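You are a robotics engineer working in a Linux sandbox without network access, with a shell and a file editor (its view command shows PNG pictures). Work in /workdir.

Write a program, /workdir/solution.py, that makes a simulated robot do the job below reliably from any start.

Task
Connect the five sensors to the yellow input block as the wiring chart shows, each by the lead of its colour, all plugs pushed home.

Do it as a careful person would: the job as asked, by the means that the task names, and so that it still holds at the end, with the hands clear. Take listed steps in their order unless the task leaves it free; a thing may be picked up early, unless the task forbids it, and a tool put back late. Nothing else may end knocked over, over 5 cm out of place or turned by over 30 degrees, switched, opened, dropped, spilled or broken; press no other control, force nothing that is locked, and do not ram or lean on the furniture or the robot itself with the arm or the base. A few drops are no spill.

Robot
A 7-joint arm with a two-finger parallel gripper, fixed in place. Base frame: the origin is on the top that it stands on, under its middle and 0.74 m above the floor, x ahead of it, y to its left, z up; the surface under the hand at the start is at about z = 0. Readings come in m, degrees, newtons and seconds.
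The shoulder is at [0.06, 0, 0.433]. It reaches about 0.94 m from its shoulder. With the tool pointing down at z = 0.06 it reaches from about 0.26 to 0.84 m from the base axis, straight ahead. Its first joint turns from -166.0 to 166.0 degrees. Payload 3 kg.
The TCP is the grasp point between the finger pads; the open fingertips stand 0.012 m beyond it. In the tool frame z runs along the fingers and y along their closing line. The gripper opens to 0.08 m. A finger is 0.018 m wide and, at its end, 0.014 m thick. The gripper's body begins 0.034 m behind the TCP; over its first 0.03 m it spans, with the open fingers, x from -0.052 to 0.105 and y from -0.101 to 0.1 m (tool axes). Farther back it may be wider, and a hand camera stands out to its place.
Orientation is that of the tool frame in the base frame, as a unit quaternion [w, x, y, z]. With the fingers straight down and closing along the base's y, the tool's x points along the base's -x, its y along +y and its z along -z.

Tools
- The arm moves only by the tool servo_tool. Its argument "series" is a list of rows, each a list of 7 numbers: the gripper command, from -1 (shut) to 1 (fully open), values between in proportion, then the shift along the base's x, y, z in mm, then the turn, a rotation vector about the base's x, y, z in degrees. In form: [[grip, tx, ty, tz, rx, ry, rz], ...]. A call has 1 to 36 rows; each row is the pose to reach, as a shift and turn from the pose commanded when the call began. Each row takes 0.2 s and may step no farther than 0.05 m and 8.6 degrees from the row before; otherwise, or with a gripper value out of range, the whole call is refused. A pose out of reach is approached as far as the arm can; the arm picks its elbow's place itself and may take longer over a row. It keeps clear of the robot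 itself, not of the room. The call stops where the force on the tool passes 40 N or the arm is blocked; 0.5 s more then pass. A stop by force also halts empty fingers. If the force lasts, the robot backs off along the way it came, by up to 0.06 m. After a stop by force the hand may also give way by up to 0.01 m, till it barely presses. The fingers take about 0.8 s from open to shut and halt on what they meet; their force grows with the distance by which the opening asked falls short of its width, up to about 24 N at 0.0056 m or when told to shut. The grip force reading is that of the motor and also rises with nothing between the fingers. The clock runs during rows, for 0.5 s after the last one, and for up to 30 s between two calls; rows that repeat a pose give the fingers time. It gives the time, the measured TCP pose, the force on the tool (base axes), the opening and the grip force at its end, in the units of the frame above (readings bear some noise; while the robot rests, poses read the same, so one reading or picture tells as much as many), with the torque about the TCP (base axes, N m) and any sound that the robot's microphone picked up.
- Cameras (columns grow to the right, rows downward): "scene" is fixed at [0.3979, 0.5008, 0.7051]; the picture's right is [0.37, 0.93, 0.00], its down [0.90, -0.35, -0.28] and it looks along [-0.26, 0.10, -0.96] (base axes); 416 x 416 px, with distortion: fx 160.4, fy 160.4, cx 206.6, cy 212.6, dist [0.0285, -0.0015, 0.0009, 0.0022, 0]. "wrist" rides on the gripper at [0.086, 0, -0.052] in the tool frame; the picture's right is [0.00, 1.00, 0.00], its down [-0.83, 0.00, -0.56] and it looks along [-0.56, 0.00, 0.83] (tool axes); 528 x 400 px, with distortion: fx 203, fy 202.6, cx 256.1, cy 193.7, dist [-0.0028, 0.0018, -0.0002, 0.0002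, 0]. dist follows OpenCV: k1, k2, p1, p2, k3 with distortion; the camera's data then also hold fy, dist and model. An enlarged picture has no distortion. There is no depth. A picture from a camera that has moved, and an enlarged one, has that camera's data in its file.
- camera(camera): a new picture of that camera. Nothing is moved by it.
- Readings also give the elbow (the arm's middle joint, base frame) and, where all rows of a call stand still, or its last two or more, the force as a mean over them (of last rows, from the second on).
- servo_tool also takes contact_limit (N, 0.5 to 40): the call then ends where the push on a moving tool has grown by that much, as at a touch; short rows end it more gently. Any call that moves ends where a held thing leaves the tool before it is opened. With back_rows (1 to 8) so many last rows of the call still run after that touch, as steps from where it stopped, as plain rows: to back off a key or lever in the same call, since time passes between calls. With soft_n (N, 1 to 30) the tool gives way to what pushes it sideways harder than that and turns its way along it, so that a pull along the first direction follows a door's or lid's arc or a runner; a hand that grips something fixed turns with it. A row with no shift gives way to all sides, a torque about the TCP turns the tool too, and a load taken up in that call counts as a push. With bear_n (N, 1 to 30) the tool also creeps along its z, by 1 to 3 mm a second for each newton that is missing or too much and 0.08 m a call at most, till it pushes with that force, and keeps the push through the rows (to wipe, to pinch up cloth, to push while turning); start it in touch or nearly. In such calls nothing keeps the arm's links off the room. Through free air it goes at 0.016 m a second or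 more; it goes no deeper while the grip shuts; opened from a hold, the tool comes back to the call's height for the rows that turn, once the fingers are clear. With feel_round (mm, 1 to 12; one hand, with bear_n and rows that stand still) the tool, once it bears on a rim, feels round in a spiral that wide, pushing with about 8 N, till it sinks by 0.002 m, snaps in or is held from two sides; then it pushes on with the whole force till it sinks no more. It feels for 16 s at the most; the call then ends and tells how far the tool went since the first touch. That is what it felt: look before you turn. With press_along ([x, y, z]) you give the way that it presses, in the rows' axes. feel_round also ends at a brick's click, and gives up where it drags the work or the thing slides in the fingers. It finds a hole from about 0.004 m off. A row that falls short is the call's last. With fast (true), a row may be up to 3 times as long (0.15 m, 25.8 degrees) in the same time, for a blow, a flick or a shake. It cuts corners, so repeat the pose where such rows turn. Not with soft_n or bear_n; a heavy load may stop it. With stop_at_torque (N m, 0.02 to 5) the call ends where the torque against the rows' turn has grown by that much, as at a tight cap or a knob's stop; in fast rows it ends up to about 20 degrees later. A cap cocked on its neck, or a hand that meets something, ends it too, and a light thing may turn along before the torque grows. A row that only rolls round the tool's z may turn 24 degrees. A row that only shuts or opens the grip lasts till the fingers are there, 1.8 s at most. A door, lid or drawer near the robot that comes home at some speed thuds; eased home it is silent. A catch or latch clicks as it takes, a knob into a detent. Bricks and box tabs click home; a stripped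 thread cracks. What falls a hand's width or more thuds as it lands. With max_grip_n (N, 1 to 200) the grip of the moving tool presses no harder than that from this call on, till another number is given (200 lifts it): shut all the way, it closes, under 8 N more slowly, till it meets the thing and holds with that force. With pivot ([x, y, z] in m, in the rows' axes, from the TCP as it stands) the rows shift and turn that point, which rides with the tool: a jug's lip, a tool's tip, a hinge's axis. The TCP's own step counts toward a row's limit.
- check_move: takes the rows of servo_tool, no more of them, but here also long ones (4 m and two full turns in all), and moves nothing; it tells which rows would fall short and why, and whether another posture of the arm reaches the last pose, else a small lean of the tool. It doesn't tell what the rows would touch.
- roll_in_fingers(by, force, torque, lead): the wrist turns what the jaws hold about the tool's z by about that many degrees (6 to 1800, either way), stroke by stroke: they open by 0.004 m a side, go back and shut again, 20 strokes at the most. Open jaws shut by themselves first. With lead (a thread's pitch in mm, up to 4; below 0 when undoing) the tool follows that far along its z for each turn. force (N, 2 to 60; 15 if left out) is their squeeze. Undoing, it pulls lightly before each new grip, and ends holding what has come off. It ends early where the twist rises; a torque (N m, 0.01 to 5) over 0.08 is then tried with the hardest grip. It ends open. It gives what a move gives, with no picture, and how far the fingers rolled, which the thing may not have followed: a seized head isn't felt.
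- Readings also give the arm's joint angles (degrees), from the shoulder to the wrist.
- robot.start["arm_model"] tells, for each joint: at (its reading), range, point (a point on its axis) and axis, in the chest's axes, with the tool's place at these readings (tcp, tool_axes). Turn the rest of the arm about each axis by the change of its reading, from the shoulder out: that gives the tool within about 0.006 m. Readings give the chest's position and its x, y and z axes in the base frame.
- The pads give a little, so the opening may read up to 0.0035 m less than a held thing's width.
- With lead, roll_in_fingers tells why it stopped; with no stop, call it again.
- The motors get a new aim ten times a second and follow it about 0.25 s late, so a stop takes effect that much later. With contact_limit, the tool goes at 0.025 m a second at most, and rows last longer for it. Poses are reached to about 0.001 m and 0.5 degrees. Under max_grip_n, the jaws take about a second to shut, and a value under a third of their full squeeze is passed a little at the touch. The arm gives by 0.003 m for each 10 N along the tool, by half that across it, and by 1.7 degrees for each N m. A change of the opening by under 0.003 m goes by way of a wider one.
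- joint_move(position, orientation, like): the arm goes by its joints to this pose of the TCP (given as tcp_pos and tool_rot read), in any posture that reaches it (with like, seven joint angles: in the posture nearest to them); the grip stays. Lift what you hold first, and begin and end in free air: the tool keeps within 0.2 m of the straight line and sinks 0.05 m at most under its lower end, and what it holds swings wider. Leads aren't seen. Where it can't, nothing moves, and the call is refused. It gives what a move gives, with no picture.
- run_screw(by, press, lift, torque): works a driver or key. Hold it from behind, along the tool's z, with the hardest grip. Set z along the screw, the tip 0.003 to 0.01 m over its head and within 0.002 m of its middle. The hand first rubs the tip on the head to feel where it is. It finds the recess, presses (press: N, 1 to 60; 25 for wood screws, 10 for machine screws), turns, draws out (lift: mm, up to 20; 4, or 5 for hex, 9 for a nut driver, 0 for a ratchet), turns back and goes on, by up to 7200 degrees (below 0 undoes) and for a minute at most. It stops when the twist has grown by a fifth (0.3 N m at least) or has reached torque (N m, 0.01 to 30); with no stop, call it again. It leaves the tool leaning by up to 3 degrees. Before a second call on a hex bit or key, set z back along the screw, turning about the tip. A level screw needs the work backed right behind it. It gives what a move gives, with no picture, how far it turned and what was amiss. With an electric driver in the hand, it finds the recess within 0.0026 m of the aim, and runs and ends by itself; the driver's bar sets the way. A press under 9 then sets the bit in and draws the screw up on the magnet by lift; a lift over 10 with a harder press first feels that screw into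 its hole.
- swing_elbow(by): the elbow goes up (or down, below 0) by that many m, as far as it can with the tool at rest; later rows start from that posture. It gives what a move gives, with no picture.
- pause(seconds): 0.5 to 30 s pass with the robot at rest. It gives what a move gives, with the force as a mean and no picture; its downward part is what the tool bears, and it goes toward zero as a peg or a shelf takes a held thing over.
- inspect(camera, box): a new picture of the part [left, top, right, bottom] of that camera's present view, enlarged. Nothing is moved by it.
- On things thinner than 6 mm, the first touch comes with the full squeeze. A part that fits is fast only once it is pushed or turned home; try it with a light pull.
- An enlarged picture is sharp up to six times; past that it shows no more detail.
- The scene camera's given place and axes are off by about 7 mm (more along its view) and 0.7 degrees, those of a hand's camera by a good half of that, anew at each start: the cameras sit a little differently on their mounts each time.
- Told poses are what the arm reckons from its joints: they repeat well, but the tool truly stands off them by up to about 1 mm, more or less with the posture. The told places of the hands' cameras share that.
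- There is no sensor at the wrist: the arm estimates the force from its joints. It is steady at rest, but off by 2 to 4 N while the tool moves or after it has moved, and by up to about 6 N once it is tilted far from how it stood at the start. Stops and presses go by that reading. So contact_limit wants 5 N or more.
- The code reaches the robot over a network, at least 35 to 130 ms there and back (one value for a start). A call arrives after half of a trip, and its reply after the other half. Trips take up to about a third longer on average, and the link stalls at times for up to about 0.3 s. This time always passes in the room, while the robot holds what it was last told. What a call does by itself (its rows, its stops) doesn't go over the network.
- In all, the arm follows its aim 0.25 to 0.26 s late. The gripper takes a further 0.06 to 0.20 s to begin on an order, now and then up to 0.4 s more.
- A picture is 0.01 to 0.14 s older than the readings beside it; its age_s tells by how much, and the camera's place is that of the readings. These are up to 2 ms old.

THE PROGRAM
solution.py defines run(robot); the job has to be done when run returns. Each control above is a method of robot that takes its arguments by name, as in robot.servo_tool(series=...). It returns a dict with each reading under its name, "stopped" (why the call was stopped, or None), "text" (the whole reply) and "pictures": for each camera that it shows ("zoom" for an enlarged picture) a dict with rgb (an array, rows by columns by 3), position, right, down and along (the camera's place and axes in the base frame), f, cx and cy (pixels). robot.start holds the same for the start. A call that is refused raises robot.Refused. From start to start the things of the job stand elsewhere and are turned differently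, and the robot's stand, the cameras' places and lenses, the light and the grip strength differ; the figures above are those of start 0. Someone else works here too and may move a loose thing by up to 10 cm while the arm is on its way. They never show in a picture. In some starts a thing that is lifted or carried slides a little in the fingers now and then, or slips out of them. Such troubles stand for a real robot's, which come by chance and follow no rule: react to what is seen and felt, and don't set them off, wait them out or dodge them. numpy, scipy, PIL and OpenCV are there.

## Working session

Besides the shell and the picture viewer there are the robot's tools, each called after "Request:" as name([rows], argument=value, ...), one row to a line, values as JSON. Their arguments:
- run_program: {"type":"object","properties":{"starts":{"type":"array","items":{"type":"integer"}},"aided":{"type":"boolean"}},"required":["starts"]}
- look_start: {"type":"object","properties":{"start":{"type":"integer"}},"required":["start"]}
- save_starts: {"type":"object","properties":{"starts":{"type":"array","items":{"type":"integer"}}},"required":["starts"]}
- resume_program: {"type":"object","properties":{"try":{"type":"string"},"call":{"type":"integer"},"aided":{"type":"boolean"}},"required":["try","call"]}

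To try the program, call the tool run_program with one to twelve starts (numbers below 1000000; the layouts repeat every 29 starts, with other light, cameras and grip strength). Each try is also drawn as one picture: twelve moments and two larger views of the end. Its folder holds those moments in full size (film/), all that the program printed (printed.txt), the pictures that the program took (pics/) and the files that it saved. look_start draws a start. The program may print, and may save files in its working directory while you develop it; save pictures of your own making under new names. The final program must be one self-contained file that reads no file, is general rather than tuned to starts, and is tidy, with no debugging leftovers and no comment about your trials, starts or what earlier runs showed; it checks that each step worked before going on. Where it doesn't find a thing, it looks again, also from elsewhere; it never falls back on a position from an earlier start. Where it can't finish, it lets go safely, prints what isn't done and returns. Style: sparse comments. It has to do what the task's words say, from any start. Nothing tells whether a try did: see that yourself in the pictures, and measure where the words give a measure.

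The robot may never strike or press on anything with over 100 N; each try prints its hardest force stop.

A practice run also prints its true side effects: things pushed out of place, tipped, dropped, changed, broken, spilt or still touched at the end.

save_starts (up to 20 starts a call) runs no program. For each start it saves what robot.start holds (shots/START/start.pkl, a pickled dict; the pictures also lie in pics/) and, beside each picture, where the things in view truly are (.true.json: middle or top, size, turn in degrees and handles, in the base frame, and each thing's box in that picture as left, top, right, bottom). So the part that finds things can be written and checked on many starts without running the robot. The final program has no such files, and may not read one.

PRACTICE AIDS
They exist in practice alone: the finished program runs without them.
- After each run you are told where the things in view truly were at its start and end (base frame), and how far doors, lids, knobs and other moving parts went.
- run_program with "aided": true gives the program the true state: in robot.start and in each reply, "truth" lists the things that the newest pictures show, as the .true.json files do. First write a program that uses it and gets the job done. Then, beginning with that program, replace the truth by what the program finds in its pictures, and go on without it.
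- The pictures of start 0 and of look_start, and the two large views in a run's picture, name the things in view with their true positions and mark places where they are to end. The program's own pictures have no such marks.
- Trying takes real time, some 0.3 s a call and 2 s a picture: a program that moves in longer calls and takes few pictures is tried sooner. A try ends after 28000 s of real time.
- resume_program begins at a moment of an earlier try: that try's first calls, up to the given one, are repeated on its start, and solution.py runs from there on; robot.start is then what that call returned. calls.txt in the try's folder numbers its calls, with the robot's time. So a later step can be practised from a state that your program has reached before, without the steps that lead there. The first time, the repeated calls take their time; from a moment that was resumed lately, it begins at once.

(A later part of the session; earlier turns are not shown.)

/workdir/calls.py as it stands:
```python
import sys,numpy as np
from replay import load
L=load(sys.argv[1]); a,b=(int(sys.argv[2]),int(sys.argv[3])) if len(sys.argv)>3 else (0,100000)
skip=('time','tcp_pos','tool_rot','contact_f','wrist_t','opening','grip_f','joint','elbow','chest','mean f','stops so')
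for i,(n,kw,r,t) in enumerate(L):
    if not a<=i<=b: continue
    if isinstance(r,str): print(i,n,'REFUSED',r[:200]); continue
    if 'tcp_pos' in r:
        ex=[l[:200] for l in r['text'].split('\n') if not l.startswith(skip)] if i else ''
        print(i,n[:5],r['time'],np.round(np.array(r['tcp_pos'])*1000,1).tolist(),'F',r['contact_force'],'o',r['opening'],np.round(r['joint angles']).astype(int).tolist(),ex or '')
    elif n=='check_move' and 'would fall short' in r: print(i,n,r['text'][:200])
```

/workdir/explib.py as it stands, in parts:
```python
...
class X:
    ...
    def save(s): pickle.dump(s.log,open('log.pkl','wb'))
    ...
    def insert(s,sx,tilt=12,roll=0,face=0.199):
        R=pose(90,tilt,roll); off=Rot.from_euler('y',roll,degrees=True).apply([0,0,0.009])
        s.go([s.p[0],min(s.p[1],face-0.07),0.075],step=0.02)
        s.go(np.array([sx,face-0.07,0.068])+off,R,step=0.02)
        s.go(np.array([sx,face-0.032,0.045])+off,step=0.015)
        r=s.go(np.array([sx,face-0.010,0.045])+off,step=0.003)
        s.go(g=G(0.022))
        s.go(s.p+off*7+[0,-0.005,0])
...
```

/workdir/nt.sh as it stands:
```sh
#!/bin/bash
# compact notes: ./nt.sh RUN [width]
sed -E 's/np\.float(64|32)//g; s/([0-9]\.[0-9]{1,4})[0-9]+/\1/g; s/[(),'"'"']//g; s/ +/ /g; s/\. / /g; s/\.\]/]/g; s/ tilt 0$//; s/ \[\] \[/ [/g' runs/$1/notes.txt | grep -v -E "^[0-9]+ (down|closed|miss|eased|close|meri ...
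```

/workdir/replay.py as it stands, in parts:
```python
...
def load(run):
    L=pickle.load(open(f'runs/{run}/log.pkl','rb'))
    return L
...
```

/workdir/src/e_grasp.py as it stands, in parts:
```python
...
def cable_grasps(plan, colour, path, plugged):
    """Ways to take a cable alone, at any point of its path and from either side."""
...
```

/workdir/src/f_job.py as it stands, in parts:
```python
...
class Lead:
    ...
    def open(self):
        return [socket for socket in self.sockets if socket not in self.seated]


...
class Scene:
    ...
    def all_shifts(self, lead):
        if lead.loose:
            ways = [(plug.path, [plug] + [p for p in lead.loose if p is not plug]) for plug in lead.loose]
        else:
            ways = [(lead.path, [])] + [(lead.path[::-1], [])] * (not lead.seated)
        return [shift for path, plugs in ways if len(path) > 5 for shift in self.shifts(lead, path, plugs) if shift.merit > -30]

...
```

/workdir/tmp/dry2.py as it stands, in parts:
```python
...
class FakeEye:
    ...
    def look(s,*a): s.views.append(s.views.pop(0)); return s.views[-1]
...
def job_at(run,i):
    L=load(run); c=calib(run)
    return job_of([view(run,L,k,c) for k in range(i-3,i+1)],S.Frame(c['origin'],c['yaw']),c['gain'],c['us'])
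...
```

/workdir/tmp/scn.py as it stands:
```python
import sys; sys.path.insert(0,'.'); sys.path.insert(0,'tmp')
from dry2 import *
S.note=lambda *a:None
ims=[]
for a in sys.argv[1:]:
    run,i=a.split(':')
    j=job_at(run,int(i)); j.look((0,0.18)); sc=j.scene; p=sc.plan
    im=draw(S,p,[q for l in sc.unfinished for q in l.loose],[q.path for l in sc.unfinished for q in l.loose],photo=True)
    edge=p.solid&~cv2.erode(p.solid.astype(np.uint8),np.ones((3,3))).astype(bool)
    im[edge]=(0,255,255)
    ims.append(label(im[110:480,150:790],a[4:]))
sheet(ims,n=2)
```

```bash
cd /workdir && for s in 49 54 56; do echo == $s; ./nt.sh 024_start$s 170 | grep -v -E "regrasp|pushed|bore"; done
```

```text
== 49
26 look [r [49 104 -2 91 105 -2] o [-142 103 12 -100 95 14] y [-234 132 10 -193 125 10] b [142 99 17 182 86 17] w [-43 109 -26 -9 131 -27]]
27 pick blue [142 99] 17 turn 0 gap 0.004
33 hang [190 140] spot [159 185] socket 2 side 1
53 look [r [49 104 -2 91 105 -2] o [-142 103 12 -100 95 14] y [-234 132 10 -193 125 10] b [2] [136 207 -93] w [-43 109 -26 -9 131 -27]]
54 pick blue [136 207] -93 turn 0 gap 0.00
76 look [r [91 106 -2] o [-142 103 12 -100 95 14] y [-193 125 10 -235 131 10] w [-44 110 -26 -9 131 -27]]
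84 pick yellow [-193 125] 10 turn 10 gap 0.00
86 flipped False
94 hang [-231 154] spot [-194 180] socket 7 side -1
114 look [r [] o [-101 95 14 -142 103 19] y [7] [-165 203 90] w [-9 131 -27 -43 110 -21]]
115 pick yellow [-165 203] 90 turn 0 gap 0.00
137 look [r [92 106 -2] o [-141 103 18 -100 95 13] w [-43 110 -22]]
138 drag red index 34 [ 80 297] -48 to [ 75 371] lift 0.0 merit 14.9
153 look [r [101 184 0 46 186 -5] o [-100 96 13 -141 103 18] w [-43 110 -23]]
154 pick red [ 46 186] -5 turn 0 gap 0.00
160 hang [100 209] spot [ 34 215] socket 0 side 1
181 look [r [0] [63 201 -96] o [-141 103 18 -100 95 13] w [-43 110 -22]]
182 pick red [ 63 201] -96 turn 0 gap 0.00
204 look [o [-101 95 13] w [-43 109 -21]]
209 look [o [-101 95 14] w [-43 110 -20]]
214 look [o [-101 95 14] w [-43 109 -22]]
== 54
24 look [r [85 84 -25 47 67 -25] o [-118 77 1 -85 74 0] y [-161 118 -20 -201 103 -20] b [212 70 -33 177 47 -33] w [-1 116 -22 -32 103 -19]]
25 pick red [47 67] -25 turn 10 gap 0.00 tilt 15
31 hang [ 74 140] spot [ 34 205] socket 0 side 1
51 look [r [0] [18 199 -78] o [-107 38 -24 -78 53 -12] y [-161 118 -19 -200 103 -20] b [177 46 -34 212 70 -32] w [-3 118 -36 -35 99 -43]]
52 pick red [ 18 199] -78 turn 0 gap 0.00
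74 look [o [-100 31 -2 -75 30 -19] y [-201 103 -20 -161 118 -19] b [212 70 -33 177 47 -33] w [3 116 -48 -13 72 -59]]
75 pick yellow [-201 103] -20 turn 10 gap 0.004
81 hang [-169 143] spot [ 54 220] socket 1 side 1
84 travel short stopped in row 9: the arm was blocked upper arm on something outside; the commanded pose is now the measured one [ -49 -48 42 164 49 68 -122]
84 failed stopped in row 9: the arm was blocked upper arm on something outside; the commanded pose is now the measured one 0.010
94 look [o [-100 30 0 -75 29 -19] y [-200 97 -14 -120 94 -30] b [212 69 -33 177 46 -34] w [-12 72 -58 3 115 -49]]
95 pick yellow [-200 97] -14 turn 0 gap 0.004
101 hang [-131 220] spot [ 54 220] socket 1 side 1
123 look [o [-97 30 -3 -71 30 -11] y [1] [85 231 -104] b [177 46 -33 213 69 -33] w [-10 73 -60 5 116 -52]]
124 pick yellow [ 85 231] -104 turn 0 gap 0.004
146 look [o [-95 30 5 -70 31 -9] b [214 66 -34 175 49 -37] w [-8 72 -61]]
147 drag blue index 40 [ 98 223] -84 to [ 67 292] lift 0.0 merit 14.7
162 look [o [-95 30 4 -70 30 -8] b [129 114 -31 180 139 -28] w [-8 72 -61]]
163 pick blue [129 114] -31 turn 0 gap 0.00 tilt 15
169 hang [168 162] spot [124 190] socket 2 side 1
189 look [o [-95 30 5 -70 30 -8] b [2] [144 192 -90] w [-8 72 -61 5 117 -53]]
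190 pick blue [144 192] -90 turn 0 gap 0.00
213 look [o [-95 30 5 -70 30 -8] w [-8 72 -61]]
214 drag orange index 30 [-48 200] 2 to [-23 393] lift 0.0 merit 12.3
229 look [o [-37 223 4 -68 226 4] w [2 83 -52]]
230 drag orange index 2 [-65 260] 4 to [-119 234] lift 0.0 merit 15.7
245 look [o [-121 198 2 -31 206 -25] w [2 83 -52]]
246 pick orange [-121 198] 2 turn 0 gap 0.00
252 hang [-41 228] spot [214 190] socket 4 side 1
272 look [o [4] [171 223 -91] w [2 83 -53]]
273 pick orange [171 223] -91 turn 0 gap 0.00
295 look [w [2 83 -52]]
305 look [w [2 83 -56]]
314 look [w [2 83 -54]]
== 56
24 look [r [93 87 -13 54 70 -18] o [-105 71 6 -147 76 6] y [-225 66 -22 -264 49 -22] b [181 62 17 141 74 16] w [-29 110 15 13 107 17]]
25 pick blue [141 74] 16 turn 0 gap 0.00
31 hang [188 140] spot [139 175] socket 2 side 1
51 look [r [92 87 -13 53 70 -18] o [-147 76 6 -106 71 6] y [-225 65 -22 -264 50 -22] b [2] [149 174 -85] w [-30 110 14 13 107 18]]
52 pick blue [149 174] -85 turn 0 gap 0.00
74 look [r [54 70 -18] o [-147 75 6 -105 71 6] y [-225 65 -22 -264 49 -21] w [-30 109 15 13 107 17]]
76 pick orange [-147 75] 6 turn 0 gap 0.00 tilt 15
78 flipped False
81 no room from close
87 look [r [53 70 -18] o [-147 76 6 -105 71 6] y [-225 65 -22 -264 49 -22] w [-30 109 15 13 107 18]]
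89 pick orange [-147 76] 6 turn 0 gap 0.00 tilt 15
91 flipped False
94 no room from close
100 look [r [54 70 -18] o [-147 75 6 -105 71 6] y [-225 65 -22 -264 49 -23] w [-30 109 15 13 107 17]]
112 drag red index 40 [ 20 266] -78 to [ 52 350] lift 0.0 merit 10.0
127 look [r [90 167 0 35 156 -3] o [-147 75 6 -105 71 6] y [-225 65 -22 -263 49 -21] w [-11 196 14 22 187 16]]
133 pick white [-11 196] 14 turn 0 gap 0.00
139 hang [ 29 213] spot [194 155] socket 3 side 1
159 look [r [90 167 0 35 158 -5] o [-147 75 6 -105 71 6] y [-225 65 -22 -264 49 -22] w [3] [155 193 -76]]
160 pick white [155 193] -76 turn 0 gap 0.00
183 look [r [90 167 -2 35 158 -5] o [-147 75 6 -105 71 6] y [-225 65 -22 -264 49 -21]]
185 pick red [ 90 167] -2 turn 0 gap 0.00
191 hang [ 33 181] spot [-169 170] socket 6 side -1
211 look [r [6] [-131 196 81] o [-147 75 6 -105 71 6] y [-225 65 -22 -264 48 -22]]
212 pick red [-131 196] 81 turn 0 gap 0.004
215 flipped False
229 felt [snap] [-1.2 -2.5 -3.1] [ 0.6 -1.7 1.2] 0.01
240 look [o [-147 76 6 -105 71 6] y [-264 49 -21 -225 65 -21]]
251 drag orange index 26 [-84 224] 5 to [-64 372] lift 0.0 merit 12.2
266 look [o [-120 214 9 -79 220 6] y [-264 49 -23 -225 66 -21]]
277 pick orange [-120 214] 9 turn 0 gap 0.00
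279 flipped False
286 hang [-99 232] spot [214 190] socket 4 side 0
306 look [o [4] [164 225 -91] y [-263 49 -21 -225 65 -23]]
307 pick orange [164 225] -91 turn 0 gap 0.00
329 look [y [-264 49 -22 -225 65 -22]]
344 look [y [-262 50 -24 -224 66 -24]]
359 look [y [-264 49 -23 -225 65 -22]]
```

```bash
cd /workdir && cat > tmp/d11.py <<'E'
import sys; sys.path.insert(0,'.'); sys.path.insert(0,'tmp')
from dry2 import *
S.note=lambda *a:None
for a in sys.argv[1:]:
    run,i=a.split(':'); i=int(i)
    j=job_at(run,i); j.look((0,0.18)); sc=j.scene; p=sc.plan
    print(run,i,'edge',round(p.edge,3))
    for l in sc.unfinished:
        print(l.colour,len(l.loose), None if l.path is None else (len(l.path), np.round(l.path[::12]*1000).astype(int).tolist()))
        for path in ([q.path for q in l.loose] or [l.path]):
            if path is None: continue
            print('  grasps',sorted({g.index for g in S.cable_grasps(p,l.colour,path,sc.plugged)}))
        print('  shifts',[(s.grasp.index,round(float(s.merit),1)) for s in sc.all_shifts(l)][:14])
E
python3 tmp/d11.py 024_start49:204 024_start54:295 024_start56:329;  python3 tmp/scn.py 024_start49:204 024_start54:295 024_start56:329 024_start54:74
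```

```text
024_start49 204 edge 0.303
orange 1 (75, [[-95, 118], [-81, 177], [-67, 235], [-73, 289], [-111, 255], [-116, 195], [-131, 137]])
  grasps [60, 61, 62, 63, 64, 65, 66, 67, 68, 69, 70, 71, 72]
  shifts []
white 1 (76, [[-52, 132], [-77, 186], [-111, 235], [-125, 291], [-81, 274], [-54, 221], [-28, 167]])
  grasps [63, 64, 65, 66, 67, 68, 69, 70, 71, 72, 73]
  shifts []
024_start54 295 edge 0.303
white 1 (76, [[-17, 98], [-70, 120], [-130, 114], [-183, 134], [-144, 159], [-84, 153], [-28, 135]])
  grasps [36, 37, 38, 39, 40, 41, 42, 43, 44, 45, 46, 47, 48, 49, 50, 51, 52, 53, 54, 55, 56, 57, 58]
  shifts [(36, 12.8), (38, 13.1), (40, 12.2), (40, 11.6)]
024_start56 329 edge 0.302
yellow 2 (74, [[-273, 71], [-295, 127], [-321, 181], [-320, 234], [-278, 207], [-259, 150], [-236, 95]])
  grasps [3, 4, 5, 6, 7, 8, 9, 10, 11, 12, 13, 14, 15, 16, 17, 18, 19, 20, 21, 22, 23, 24, 25, 34, 35, 36, 37, 38, 39, 40, 41, 42, 43, 44, 45, 46, 47, 48, 49, 50, 51, 52, 53, 54, 55, 56, 57, 58, 59, 60, 61, 62, 63, 64, 65, 66, 67, 68, 69, 70, 71]
  grasps [3, 4, 5, 6, 7, 8, 9, 10, 11, 12, 13, 14, 15, 16, 17, 18, 19, 20, 21, 22, 23, 24, 25, 26, 27, 28, 29, 30, 31, 32, 33, 34, 35, 36, 37, 38, 39, 49, 50, 51, 52, 53, 54, 55, 56, 57, 58, 59, 60, 61, 62, 63, 64, 65, 66, 67, 68, 69, 70]
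  shifts [(4, -6.3), (4, 0.8), (6, -8.7), (6, 0.6), (8, -11.1), (8, 0.3), (10, -13.2), (10, 0.1), (12, -15.2), (12, -0.2), (14, -17.8), (14, -0.4), (14, -18.6), (14, -1.2)]
```

View /workdir/tmp/a.png

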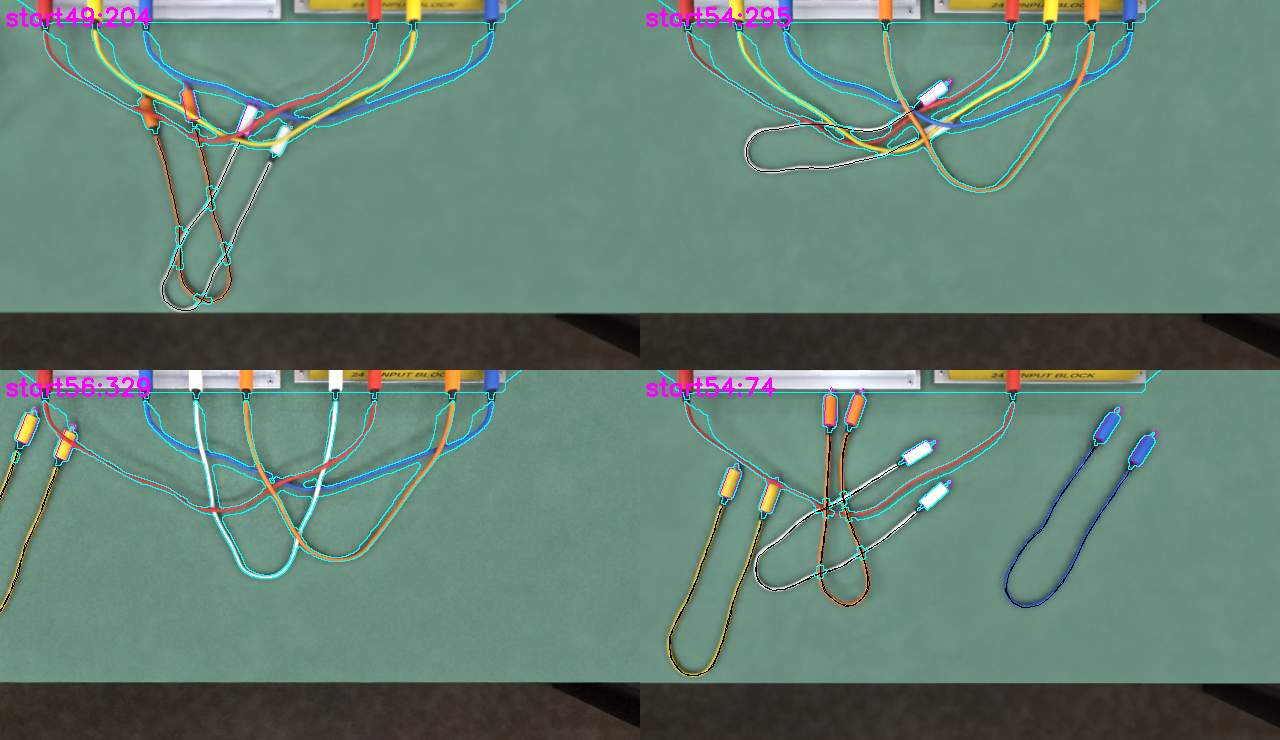

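```bash
cd /workdir && python3 calls.py 024_start54 81 86 | cut -c1-260; grep -l "blocked" runs/0*/notes.txt; ls runs/024_start54/film; python3 -c "
from PIL import Image
import glob
a=Image.open('runs/024_start54/film.png'); w,h=a.size
f=sorted(glob.glob('runs/024_start54/film/*'))
s=Image.new('RGB',(1280,860)); s.paste(a.crop((0,600,w,h)),(0,460)); 
for k,i in enumerate((0,3,4)):
    im=Image.open(f[i]); s.paste(im.resize((426,426)),(426*k,0))
s.save('tmp/a.png')"
```

```text
81 servo 103.9 [312.6, -8.5, 15.3] F [-1.0, -0.1, 0.6] o 0.0104 [-39, 51, 18, 165, -3, -33, -95] 
82 servo 106.0 [394.1, -11.2, 140.4] F [-1.5, -0.1, -1.5] o 0.0104 [-62, 21, 46, 167, -10, -2, -78] 
83 joint 107.9 [393.1, -12.4, 140.1] F [-2.6, -0.8, 0.7] o 0.0104 [-55, 19, 52, 165, 38, 0, -114] 
84 servo 111.6 [373.6, -8.5, 350.4] F [-0.8, -1.6, -0.1] o 0.0104 [-49, -48, 42, 164, 49, 68, -122] ['the upper arm leant on something, up to 74 N', 'hardest press of base, trunk or arm so far: 73 N', 'stopped in row 9: the arm was blocked (upper arm on someth
85 servo 115.2 [312.9, -8.6, 26.2] F [-2.6, -0.6, 1.3] o 0.0104 [-6, 37, 5, 149, 134, 16, -206] ['hardest press of base, trunk or arm so far: 73 N']
86 servo 116.2 [312.9, -8.6, 26.3] F [-1.0, 0.0, -0.5] o 0.0295 [-6, 37, 5, 149, 134, 16, -206] ['hardest press of base, trunk or arm so far: 73 N']
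runs/024_start54/notes.txt
00_0s.png
01_28s.png
02_45s.png
03_72s.png
04_94s.png
05_118s.png
06_139s.png
07_174s.png
08_219s.png
09_276s.png
10_324s.png
11_399s.png
```

View /workdir/tmp/a.png

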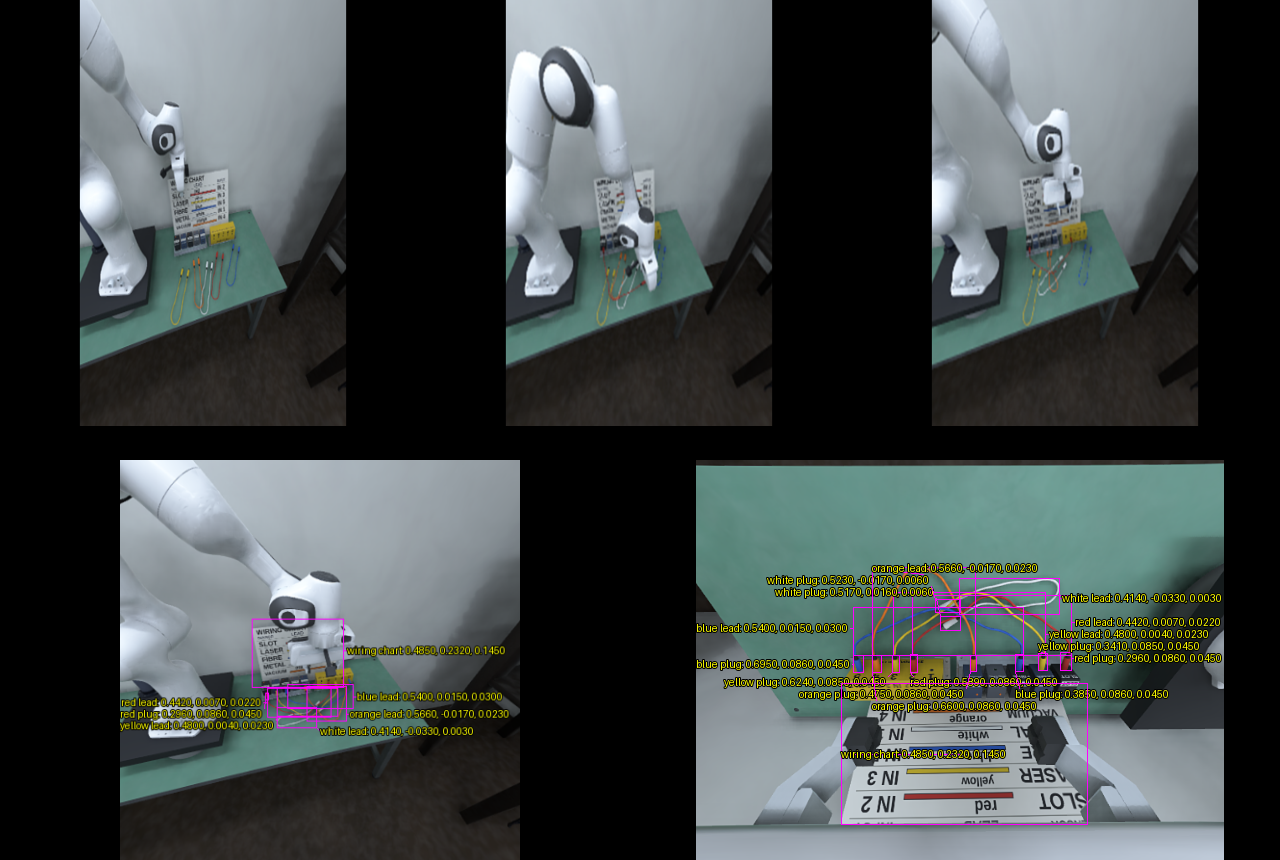

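```bash
cd /workdir && cat > tmp/lean.py <<'E'
import sys,glob,os; sys.path.insert(0,'.')
import numpy as np
from replay import load
for d in sorted(glob.glob('runs/01[6-8]*')+glob.glob('runs/02[14]*')+[g for a in sys.argv[1:] for g in glob.glob('runs/'+a+'*')]):
    if not os.path.exists(d+'/log.pkl'): continue
    if len(sys.argv)>1 and not any(os.path.basename(d).startswith(a) for a in sys.argv[1:]): continue
    L=load(os.path.basename(d)); E=[]; lean=[]
    for i,(n,kw,r,t) in enumerate(L):
        if isinstance(r,str) or 'elbow' not in r: continue
        E.append((*r['elbow'],r['joint angles'][1],i))
        if i and ('leant' in r['text'] or 'blocked' in r['text']): lean.append((i,np.round(r['elbow'],2).tolist()))
    E=np.array(E); k=E[:,0].argmin()
    print(os.path.basename(d),'cam',np.round(L[0][2]['pictures']['scene']['position'],2).tolist(),'start elbow',np.round(E[0,:2],2).tolist(),'min',np.round(E[k,:4],2).tolist(),lean)
E
python3 tmp/lean.py | tail -34
```

```text
Traceback (most recent call last):
  File "/workdir/tmp/lean.py", line 13, in <module>
    print(os.path.basename(d),'cam',np.round(L[0][2]['pictures']['scene']['position'],2).tolist(),'start elbow',np.round(E[0,:2],2).tolist(),'min',np.round(E[k,:4],2).tolist(),lean)
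                                             ~~~~~~~~~~~~~~~~~~~^^^^^^^^^
KeyError: 'scene'
```

```bash
cd /workdir && sed -i "s/np.round(L\[0\]\[2\]\['pictures'\]\['scene'\]\['position'\],2).tolist()/[np.round(p['position'],2).tolist() for n,p in L[0][2]['pictures'].items() if n!='wrist']/" tmp/lean.py && python3 tmp/lean.py | tail -34 | cut -c5-; python3 -c "
from replay import load
for r in ('024_start54','024_start56','021_start6'): print(load(r)[0][2]['pictures'].keys(), load(r)[0][2].keys())"
```

```text
start16 cam [[0.4, 0.5, 0.7]] start elbow [0.07, 0.04] min [-0.09, -0.05, 0.72, -43.9] []
start18 cam [[0.05, -0.49, 0.71]] start elbow [0.11, -0.03] min [-0.05, 0.16, 0.69, -48.9] []
start2 cam [[0.22, -0.64, 0.55]] start elbow [0.11, 0.03] min [-0.08, 0.23, 0.62, -44.2] []
start21 cam [[0.4, 0.5, 0.7]] start elbow [0.06, 0.02] min [-0.16, 0.02, 0.67, -55.8] []
start23 cam [[0.22, -0.49, 0.55]] start elbow [0.11, -0.02] min [0.02, 0.04, 0.75, -23.2] []
start5 cam [[0.22, -0.49, 0.71]] start elbow [0.07, 0.01] min [-0.07, 0.13, 0.7, -46.7] []
start16 cam [[0.4, 0.5, 0.7]] start elbow [0.07, 0.04] min [-0.09, -0.08, 0.72, -44.5] []
start18 cam [[0.05, -0.49, 0.71]] start elbow [0.11, -0.03] min [-0.13, 0.09, 0.69, -53.0] []
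start2 cam [[0.22, -0.64, 0.55]] start elbow [0.11, 0.03] min [-0.1, -0.08, 0.71, -46.3] []
start21 cam [[0.4, 0.5, 0.7]] start elbow [0.06, 0.02] min [-0.16, -0.03, 0.67, -55.8] []
start23 cam [[0.22, -0.49, 0.55]] start elbow [0.11, -0.02] min [-0.16, 0.09, 0.66, -58.2] []
start5 cam [[0.22, -0.49, 0.71]] start elbow [0.07, 0.01] min [-0.1, 0.27, 0.52, -82.0] [(306, [0.15, -0.02, 0.75])]
start0 cam [[0.4, 0.5, 0.71]] start elbow [-0.04, -0.08] min [-0.07, -0.15, 0.69, -52.0] []
start10 cam [[0.06, -0.65, 0.71]] start elbow [0.05, -0.0] min [-0.23, 0.05, 0.57, -79.9] []
start11 cam [[0.4, -0.49, 0.71]] start elbow [0.1, 0.05] min [-0.2, -0.02, 0.63, -65.5] []
start13 cam [[0.22, -0.64, 0.71]] start elbow [0.1, 0.0] min [-0.1, 0.04, 0.71, -41.8] []
start14 cam [[0.22, -0.64, 0.55]] start elbow [0.16, -0.01] min [-0.11, 0.11, 0.69, -52.4] []
start3 cam [[0.05, -0.49, 0.71]] start elbow [0.06, -0.04] min [-0.19, 0.04, 0.63, -66.3] []
start4 cam [[0.22, -0.65, 0.55]] start elbow [0.02, 0.04] min [-0.15, 0.11, 0.66, -58.4] []
start6 cam [[0.05, -0.64, 0.55]] start elbow [-0.17, 0.02] min [-0.18, 0.01, 0.65, -58.1] []
start7 cam [[0.06, -0.5, 0.71]] start elbow [0.04, -0.04] min [-0.19, 0.08, 0.62, -69.0] []
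start8 cam [[0.06, -0.5, 0.55]] start elbow [0.01, -0.07] min [-0.19, 0.08, 0.63, -66.1] []
start30 cam [[0.4, 0.65, 0.71]] start elbow [0.07, 0.04] min [-0.15, -0.1, 0.67, -58.1] []
start38 cam [[0.22, -0.5, 0.71]] start elbow [0.1, 0.04] min [-0.15, -0.05, 0.68, -55.7] []
start41 cam [[0.22, -0.64, 0.71]] start elbow [0.05, 0.0] min [-0.14, -0.15, 0.64, -64.0] []
start44 cam [[0.06, -0.64, 0.55]] start elbow [0.1, -0.03] min [-0.21, 0.08, 0.6, -74.2] []
start46 cam [[0.22, -0.64, 0.55]] start elbow [0.01, -0.04] min [-0.15, 0.1, 0.66, -59.8] []
start48 cam [[0.22, -0.64, 0.71]] start elbow [0.13, 0.05] min [-0.18, 0.09, 0.64, -64.8] []
start49 cam [[0.4, 0.5, 0.71]] start elbow [0.1, 0.01] min [0.04, -0.0, 0.76, -18.0] []
start51 cam [[0.22, -0.64, 0.71]] start elbow [0.06, 0.0] min [-0.2, -0.02, 0.63, -63.7] []
start53 cam [[0.05, -0.49, 0.55]] start elbow [0.06, 0.0] min [-0.16, 0.02, 0.67, -56.9] []
start54 cam [[0.4, -0.49, 0.71]] start elbow [0.04, -0.01] min [-0.02, 0.18, 0.69, -47.8] [(84, [-0.02, 0.18, 0.69])]
start55 cam [[0.06, -0.5, 0.71]] start elbow [0.05, -0.03] min [-0.05, 0.09, 0.73, -38.1] []
start56 cam [[0.4, -0.49, 0.71]] start elbow [0.08, 0.01] min [-0.18, 0.04, 0.65, -63.1] []
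dict_keys(['scene', 'wrist']) dict_keys(['stopped', 'text', 'time', 'tcp_pos', 'tool_rot', 'contact_force', 'wrist_torque', 'opening', 'grip_force', 'joint angles', 'elbow', 'chest position', 'chest axes', 'pictures', 'arm_model'])
dict_keys(['scene', 'wrist']) dict_keys(['stopped', 'text', 'time', 'tcp_pos', 'tool_rot', 'contact_force', 'wrist_torque', 'opening', 'grip_force', 'joint angles', 'elbow', 'chest position', 'chest axes', 'pictures', 'arm_model'])
dict_keys(['scene', 'wrist']) dict_keys(['stopped', 'text', 'time', 'tcp_pos', 'tool_rot', 'contact_force', 'wrist_torque', 'opening', 'grip_force', 'joint angles', 'elbow', 'chest position', 'chest axes', 'pictures', 'arm_model'])
```

```bash
cd /workdir && python3 -c "
from PIL import Image,ImageDraw
import glob
runs=['024_start54','024_start56','024_start55','021_start6','021_start10','018_start5','018_start2','024_start44','024_start30','024_start46']
s=Image.new('RGB',(1280,1000))
for k,r in enumerate(runs):
    f=sorted(glob.glob(f'runs/{r}/film/*'))[0]; im=Image.open(f); w,h=im.size
    im=im.crop((int(w*0.18),0,int(w*0.82),h)).resize((256,330)); ImageDraw.Draw(im).text((2,2),r,fill='yellow'); s.paste(im,(256*(k%5),330*(k//5)))
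for k,r in enumerate(runs[:4]):
    f=sorted(glob.glob(f'runs/{r}/pics/*scene.png'))[0]; s.paste(Image.open(f).resize((320,320)),(320*k,670))
s.save('tmp/a.png')"
```

```text
(no output)
```

View /workdir/tmp/a.png

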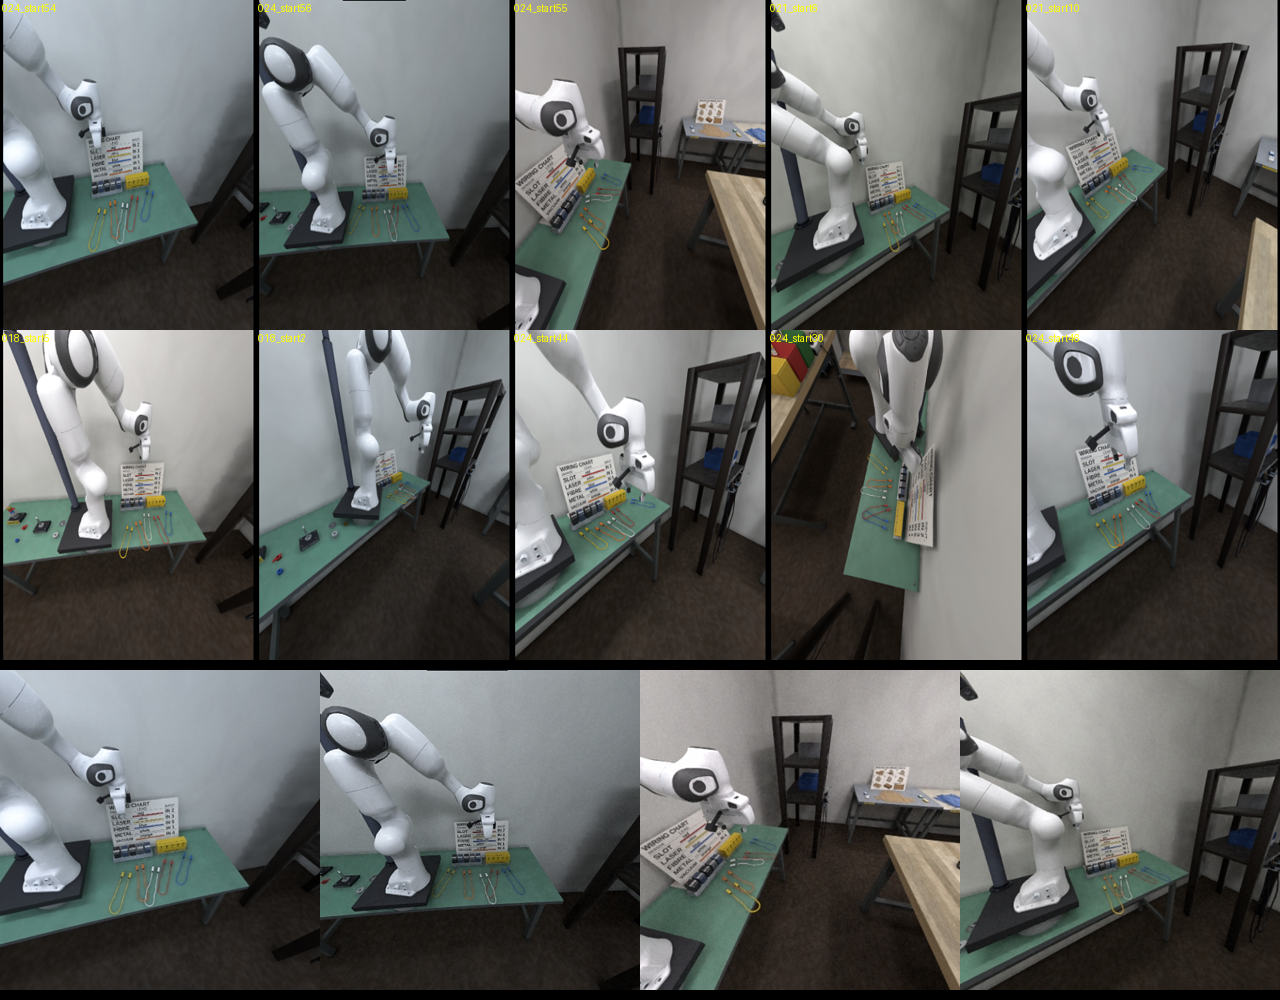

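```bash
cd /workdir && cat > tmp/mast.py <<'E'
import json,glob,cv2,numpy as np
from PIL import Image
ims=[]
for r in ['024_start54','018_start5','018_start2','021_start6','024_start55','021_start11']:
    f=sorted(glob.glob(f'runs/{r}/pics/*scene.png'))[0]; j=json.load(open(f[:-4]+'.json')); im=np.array(Image.open(f).convert('RGB'))
    A=np.array([j[k] for k in ('right','down','along')]); K=np.array([[j['f'],0,j['cx']],[0,j.get('fy',j['f']),j['cy']],[0,0,1]])
    x,y=np.meshgrid(np.arange(-0.4,0.45,0.002),np.arange(0.6,-0.25,-0.002)); P=np.stack([x,y,0*x],-1)
    Lc=(P-j['position'])@A.T; px=cv2.projectPoints(Lc.reshape(-1,3),np.zeros(3),np.zeros(3),K,np.array(j['dist']))[0].reshape(*x.shape,2).astype(np.float32)
    o=cv2.remap(im,px[...,0],px[...,1],cv2.INTER_LINEAR)
    for g in np.arange(-0.4,0.6,0.1):
        c=int((g+0.4)/0.002); rr=int((0.6-g)/0.002)
        if c<o.shape[1]: o[::4,c]=(255,255,0) if abs(g)<0.01 else (255,0,0)
        if rr<o.shape[0]: o[rr,::4]=(255,255,0) if abs(g)<0.01 else (255,0,0)
    cv2.putText(o,r,(2,14),0,0.5,(255,255,255)); ims.append(o)
Image.fromarray(np.vstack([np.hstack(ims[:3]),np.hstack(ims[3:])])).save('tmp/a.png')
E
python3 tmp/mast.py
```

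```text
(no output)
```

View /workdir/tmp/a.png

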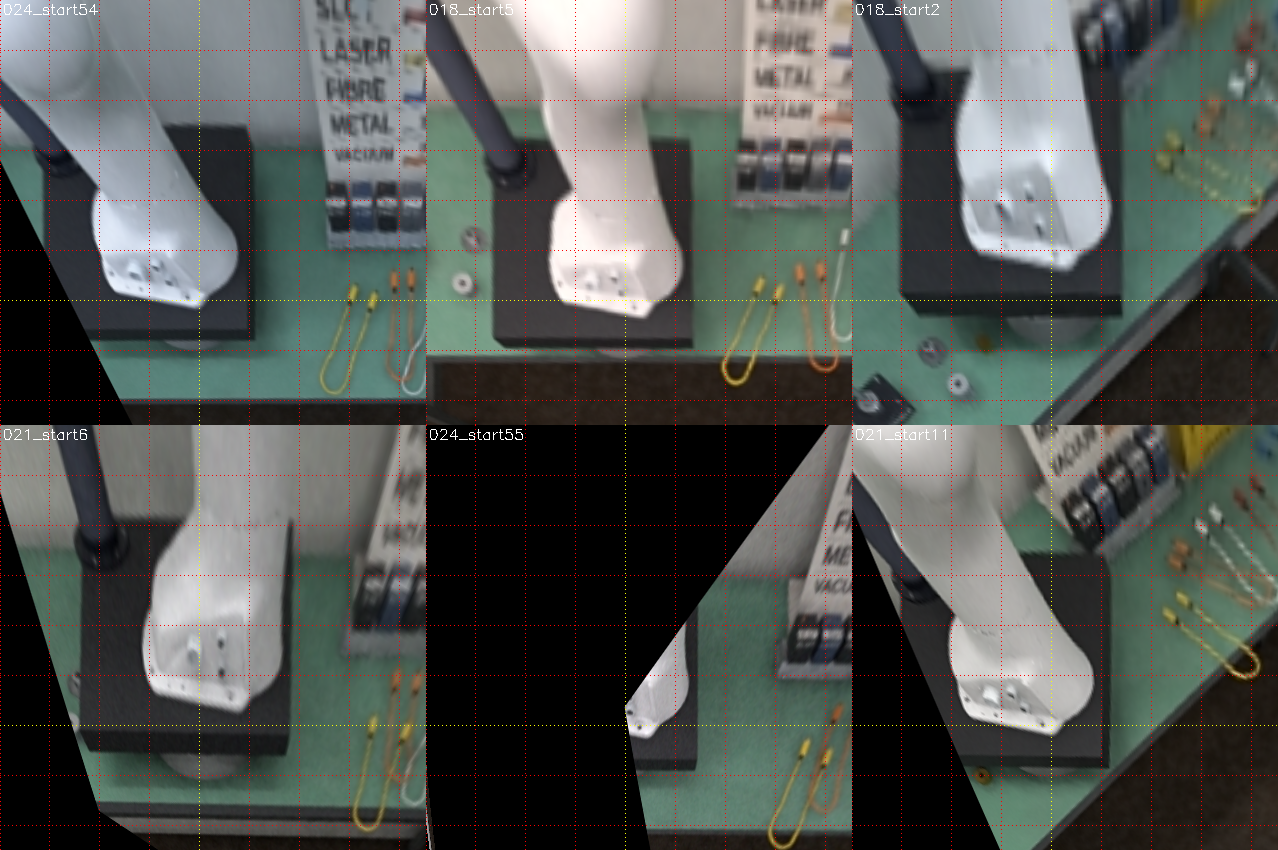

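```bash
cd /workdir && cat > tmp/lean.py <<'E'
import sys,glob,os,re; sys.path.insert(0,'.')
import numpy as np
from replay import load
for d in sorted(g for a in sys.argv[1:] for g in glob.glob('runs/'+a+'*')):
    if not os.path.exists(d+'/log.pkl'): continue
    L=load(os.path.basename(d)); E=[]; lean=[]
    # rig frame from the pushes
    P=[(r['tcp_pos'],kw['press_along']) for n,kw,r,t in L if 'press_along' in kw and not isinstance(r,str)]
    if not P: continue
    n=-np.array(P[0][1]); o=np.array(P[0][0])-n*0.017
    for i,(nm,kw,r,t) in enumerate(L):
        if isinstance(r,str) or 'elbow' not in r: continue
        E.append(((np.array(r['elbow'])-o)@n,i,*r['joint angles'],*r['tcp_pos']))
        if i and ('leant' in r['text'] or 'blocked' in r['text']): lean.append(i)
    E=np.array(E); k=E[:,0].argmin()
    print(os.path.basename(d)[1:],'sh',round((np.array([0.06,0,0])-o)@n,2),'min d',round(E[k,0],3),'call',int(E[k,1]),E[k,2:9].astype(int).tolist(),np.round(E[k,9:],2).tolist(),lean or '')
E
python3 tmp/lean.py 018 021 024
```

```text
18_start16 sh 0.19 min d 0.046 call 14 [86, 40, -26, 112, 30, 34, -95] [0.37, 0.52, 0.14] 
18_start18 sh 0.2 min d -0.066 call 43 [-82, -42, 144, 151, 107, 24, -129] [0.3, 0.18, 0.06] 
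18_start2 sh 0.19 min d 0.068 call 229 [78, 50, -27, 158, -41, -32, -123] [0.22, 0.22, 0.01] 
18_start21 sh 0.2 min d -0.061 call 258 [-65, -54, 139, 158, 124, 40, 38] [0.25, 0.13, 0.04] 
18_start23 sh 0.2 min d 0.039 call 14 [47, 40, -30, 116, 37, 33, -99] [0.62, 0.16, 0.14] 
18_start5 sh 0.2 min d -0.109 call 173 [-87, -60, 142, 158, 131, 44, -137] [0.27, 0.03, 0.01] [306]
21_start0 sh 0.19 min d 0.059 call 14 [83, 39, -23, 113, 27, 32, -93] [0.37, 0.52, 0.14] 
21_start10 sh 0.2 min d 0.04 call 173 [51, 37, -38, 163, -58, -26, -20] [0.31, 0.1, 0.08] 
21_start11 sh 0.19 min d -0.026 call 141 [-79, -54, 145, 111, 55, 33, -107] [0.32, 0.51, 0.06] 
21_start13 sh 0.19 min d 0.051 call 86 [3, -41, 33, 144, 23, 73, -109] [0.32, 0.26, 0.47] 
21_start14 sh 0.15 min d -0.01 call 202 [46, 40, -33, 153, -67, -22, -5] [0.34, 0.12, 0.05] 
21_start3 sh 0.2 min d -0.036 call 307 [-117, -51, 147, 149, 120, 28, -168] [0.33, 0.01, 0.01] 
21_start4 sh 0.2 min d 0.085 call 84 [-21, -52, 30, 150, 24, 78, -104] [0.36, 0.09, 0.47] 
21_start6 sh 0.15 min d -0.03 call 42 [52, 39, -29, 163, -45, -26, -18] [0.3, 0.13, 0.05] 
21_start7 sh 0.2 min d -0.036 call 299 [-118, -53, 144, 151, 121, 33, -178] [0.32, -0.02, 0.01] 
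21_start8 sh 0.2 min d -0.005 call 14 [64, 41, -43, 124, 52, 35, -108] [0.57, 0.16, 0.14] 
24_start30 sh 0.19 min d -0.052 call 318 [-66, -48, 144, 129, 72, 26, -117] [0.24, 0.43, 0.05] 
24_start38 sh 0.2 min d 0.043 call 14 [46, 39, -30, 116, 35, 33, -97] [0.62, 0.16, 0.14] 
24_start41 sh 0.2 min d -0.002 call 224 [51, 43, -15, 152, 143, 18, 7] [0.26, 0.05, 0.01] 
24_start44 sh 0.15 min d 0.005 call 164 [33, 31, 14, 157, 90, 0, -134] [0.25, 0.13, 0.06] 
24_start46 sh 0.15 min d 0.02 call 231 [37, 36, -21, 156, -50, -16, -20] [0.34, 0.13, 0.05] 
24_start48 sh 0.2 min d 0.045 call 14 [49, 34, -29, 126, 35, 27, -98] [0.58, 0.16, 0.14] 
24_start49 sh 0.19 min d 0.02 call 104 [86, 53, -23, 105, 38, 30, -97] [0.35, 0.54, 0.05] 
24_start51 sh 0.19 min d -0.025 call 217 [-80, -55, 146, 110, 56, 32, -107] [0.32, 0.51, 0.05] 
24_start53 sh 0.2 min d 0.055 call 231 [34, 33, 8, 162, 18, -16, -65] [0.29, 0.18, 0.05] 
24_start54 sh 0.1 min d -0.084 call 84 [-49, -47, 41, 163, 49, 67, -122] [0.37, -0.01, 0.35] [84]
24_start55 sh 0.1 min d 0.005 call 14 [27, 40, -22, 110, 26, 34, -101] [0.67, 0.06, 0.14] 
24_start56 sh 0.2 min d 0.051 call 14 [46, 33, -26, 126, 33, 27, -96] [0.57, 0.16, 0.14] 
```

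```bash
cd /workdir && j(){ python3 calls.py $1 $2 $3 | sed -E 's/F \[[^]]*\] //; s/, / /g' | cut -c1-100; echo; }; j 024_start30 300 320; j 021_start7 286 304; j 024_start51 196 219; j 024_start55 18 45
```

```text
303 servo 387.3 [306.7 246.7 75.5] o 0.028 [6 33 22 148 -85 11 -34] 
306 servo 389.1 [306.2 246.1 25.9] o 0.024 [8 43 19 141 -100 13 -20] 
307 servo 390.7 [306.8 246.5 14.6] o 0.024 [9 46 19 139 -102 13 -19] 
308 servo 391.9 [306.8 246.5 14.7] o 0.0104 [9 46 19 139 -102 13 -19] 
309 servo 393.7 [306.6 246.6 140.8] o 0.0104 [-6 19 38 158 -57 13 -56] 
310 servo 396.5 [321.9 291.5 360.1] o 0.0104 [-80 33 129 151 -31 56 -67] 
311 servo 399.1 [322.0 291.7 470.2] o 0.0104 [-81 41 138 140 -27 74 -67] 
312 servo 404.3 [519.0 513.4 469.8] o 0.0104 [-92 -37 123 77 30 82 -103] 
313 servo 406.1 [519.0 513.5 394.9] o 0.0104 [-92 -39 126 85 32 73 -104] 
314 servo 410.0 [366.2 359.9 170.0] o 0.0104 [-76 -28 132 139 46 29 -118] 
316 servo 412.7 [254.4 418.2 53.9] o 0.0104 [-69 -48 145 130 74 26 -122] 
317 servo 414.1 [244.0 427.9 53.4] o 0.0104 [-68 -48 145 130 73 26 -119] ['heard: snap']
318 servo 415.9 [242.5 429.7 52.9] o 0.0108 [-67 -48 145 130 72 27 -117] 
319 servo 417.3 [242.6 429.6 52.7] o 0.0108 [-67 -48 145 130 73 27 -118] 
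320 servo 418.8 [242.3 430.9 53.6] o 0.02 [-68 -48 145 130 73 27 -119] 

286 servo 380.4 [343.0 -204.5 47.7] o 0.0297 [-37 37 -12 145 -79 -7 -108] 
287 servo 381.6 [342.9 -204.5 47.7] o 0.0445 [-37 37 -12 145 -79 -7 -108] 
288 servo 383.0 [342.4 -205.1 149.9] o 0.0445 [-75 13 29 161 -41 10 -146] 
289 servo 386.2 [464.5 83.9 307.2] o 0.0297 [-55 -29 75 148 12 47 -82] 
295 servo 391.3 [323.0 -23.8 75.7] o 0.0283 [-141 -31 157 156 113 12 -185] 
298 servo 393.1 [322.2 -23.1 26.1] o 0.0244 [-127 -47 149 151 121 26 -184] 
299 servo 394.7 [322.9 -24.9 14.1] o 0.0244 [-119 -54 145 151 122 33 -179] 
300 servo 395.7 [322.9 -24.9 14.2] o 0.0104 [-119 -54 145 151 122 33 -179] 
301 servo 397.8 [390.3 -31.0 139.6] o 0.0104 [-110 -28 123 158 77 24 -151] 
302 joint 402.0 [391.3 -32.1 140.4] o 0.0104 [-21 12 8 165 -26 4 -78] 
303 servo 404.5 [376.2 1.0 360.2] o 0.0104 [-22 -40 24 164 19 55 -105] 
304 servo 407.1 [376.2 1.1 469.7] o 0.0104 [-22 -47 19 152 14 74 -104] 

196 servo 263.4 [339.4 388.9 307.0] o 0.0299 [16 2 43 136 -27 51 -56] 
202 servo 267.9 [503.7 389.4 75.1] o 0.0238 [12 49 27 111 -43 30 -72] 
205 servo 269.6 [503.7 389.9 26.5] o 0.0238 [15 56 23 107 -46 27 -70] 
206 servo 271.2 [504.7 387.5 14.0] o 0.0238 [16 58 22 106 -46 26 -70] 
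207 servo 272.4 [504.7 387.5 14.1] o 0.0107 [16 57 22 106 -46 26 -70] 
208 servo 274.2 [503.8 387.5 140.5] o 0.0107 [8 41 32 115 -38 34 -75] 
209 servo 276.8 [432.2 367.8 359.3] o 0.0107 [-11 2 56 129 -2 51 -92] 
210 servo 279.4 [432.0 368.5 470.1] o 0.0107 [-13 -10 55 119 9 67 -100] 
211 servo 284.1 [201.0 245.0 470.3] o 0.0107 [15 -64 33 154 30 86 -106] 
212 servo 286.1 [203.5 250.1 394.5] o 0.0107 [17 -61 41 163 37 74 -107] 
213 servo 289.9 [365.9 410.1 169.5] o 0.0107 [-75 -34 133 131 48 34 -115] 
215 servo 292.3 [334.4 499.1 53.2] o 0.0107 [-82 -54 147 112 57 32 -111] 
216 servo 293.9 [326.8 507.4 53.0] o 0.0107 [-81 -55 146 111 57 32 -109] 
217 servo 295.7 [323.0 511.2 52.9] o 0.0107 [-80 -55 146 111 56 33 -108] ['heard: snap']
218 servo 297.1 [323.1 511.1 52.7] o 0.0107 [-80 -55 146 111 57 32 -108] 
219 servo 298.0 [321.9 512.1 52.9] o 0.0197 [-80 -55 146 111 57 32 -108] 

18 servo 21.6 [562.3 -0.1 346.9] o 0.0799 [4 3 -14 130 41 62 -125] 
20 servo 24.2 [562.4 -17.0 307.4] o 0.0301 [12 4 -9 134 -27 46 -67] 
26 servo 30.6 [755.2 16.7 75.6] o 0.0281 [2 57 0 86 1 38 -76] 
29 servo 32.5 [754.2 16.6 25.7] o 0.0242 [2 63 0 82 0 35 -76] 
30 servo 34.0 [754.7 16.5 14.3] o 0.0242 [1 65 0 80 0 35 -76] 
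31 servo 35.0 [754.7 16.5 14.4] o 0.0104 [1 65 0 80 0 35 -76] 
32 servo 36.7 [754.1 -0.8 140.1] o 0.0104 [0 48 0 90 -1 42 -78] 
33 servo 39.1 [794.6 -5.8 360.0] o 0.0104 [-1 38 1 74 -1 68 -84] 
34 servo 41.6 [794.1 -5.5 470.5] o 0.0104 [-1 37 2 60 -1 84 -84] 
35 servo 44.0 [727.6 -40.8 469.6] o 0.0104 [-5 21 2 85 0 74 -93] 
36 servo 45.8 [727.6 -40.8 394.8] o 0.0104 [-5 23 2 93 -1 64 -93] 
37 servo 49.7 [476.9 -40.8 170.2] o 0.0104 [-8 12 2 152 -1 16 -95] 
39 servo 52.3 [433.6 64.9 53.3] o 0.0104 [9 34 0 152 -3 -5 -78] 
40 servo 53.9 [433.8 78.8 54.4] o 0.0104 [12 34 0 151 -1 -5 -76] 
41 servo 55.6 [433.8 83.5 54.4] o 0.0104 [14 34 -1 151 -1 -4 -76] ['heard: snap']
42 servo 57.0 [434.0 83.4 54.2] o 0.0104 [13 34 0 151 -2 -5 -76] 
43 servo 57.9 [433.9 83.8 54.1] o 0.0203 [13 34 0 151 -2 -5 -76] 
44 servo 58.9 [433.4 83.8 75.9] o 0.0203 [12 29 0 153 -2 -2 -76] 
45 servo 60.0 [433.4 83.8 76.0] o 0.0454 [12 29 0 153 -2 -2 -76] 
```

```bash
cd /workdir && cat > solution.py <<'E'
import numpy as np
def run(robot):
    r=robot.start
    def show(t,r): print(t,r['time'],np.round(np.array(r['tcp_pos'])*1000,1).tolist(),np.round(r['joint angles']).astype(int).tolist(),r['elbow'],r['opening'],[l[:120] for l in r['text'].split('\n') if not l.startswith(('time','tcp_pos','tool_rot','contact_f','wrist_t','opening','grip_f','joint','elbow','chest','mean f','stops so'))])
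    show('at',r)
    def swing():
        try: show('swing',robot.swing_elbow(by=0.15))
        except robot.Refused as e: print(e)
    def go(d,n):
        show('go',robot.servo_tool(series=[[-1,*[float(c*k/n) for c in d],0,0,0] for k in range(1,n+1)]))
    go((0,0,0),1)
    swing(); go((-72,-20,220),9); swing(); go((0,0,110),9); swing(); go((-230,-123,0),16); swing(); go((0,0,-75),5); go((165,165,-225),16); swing()
E
```

```text
(no output)
```

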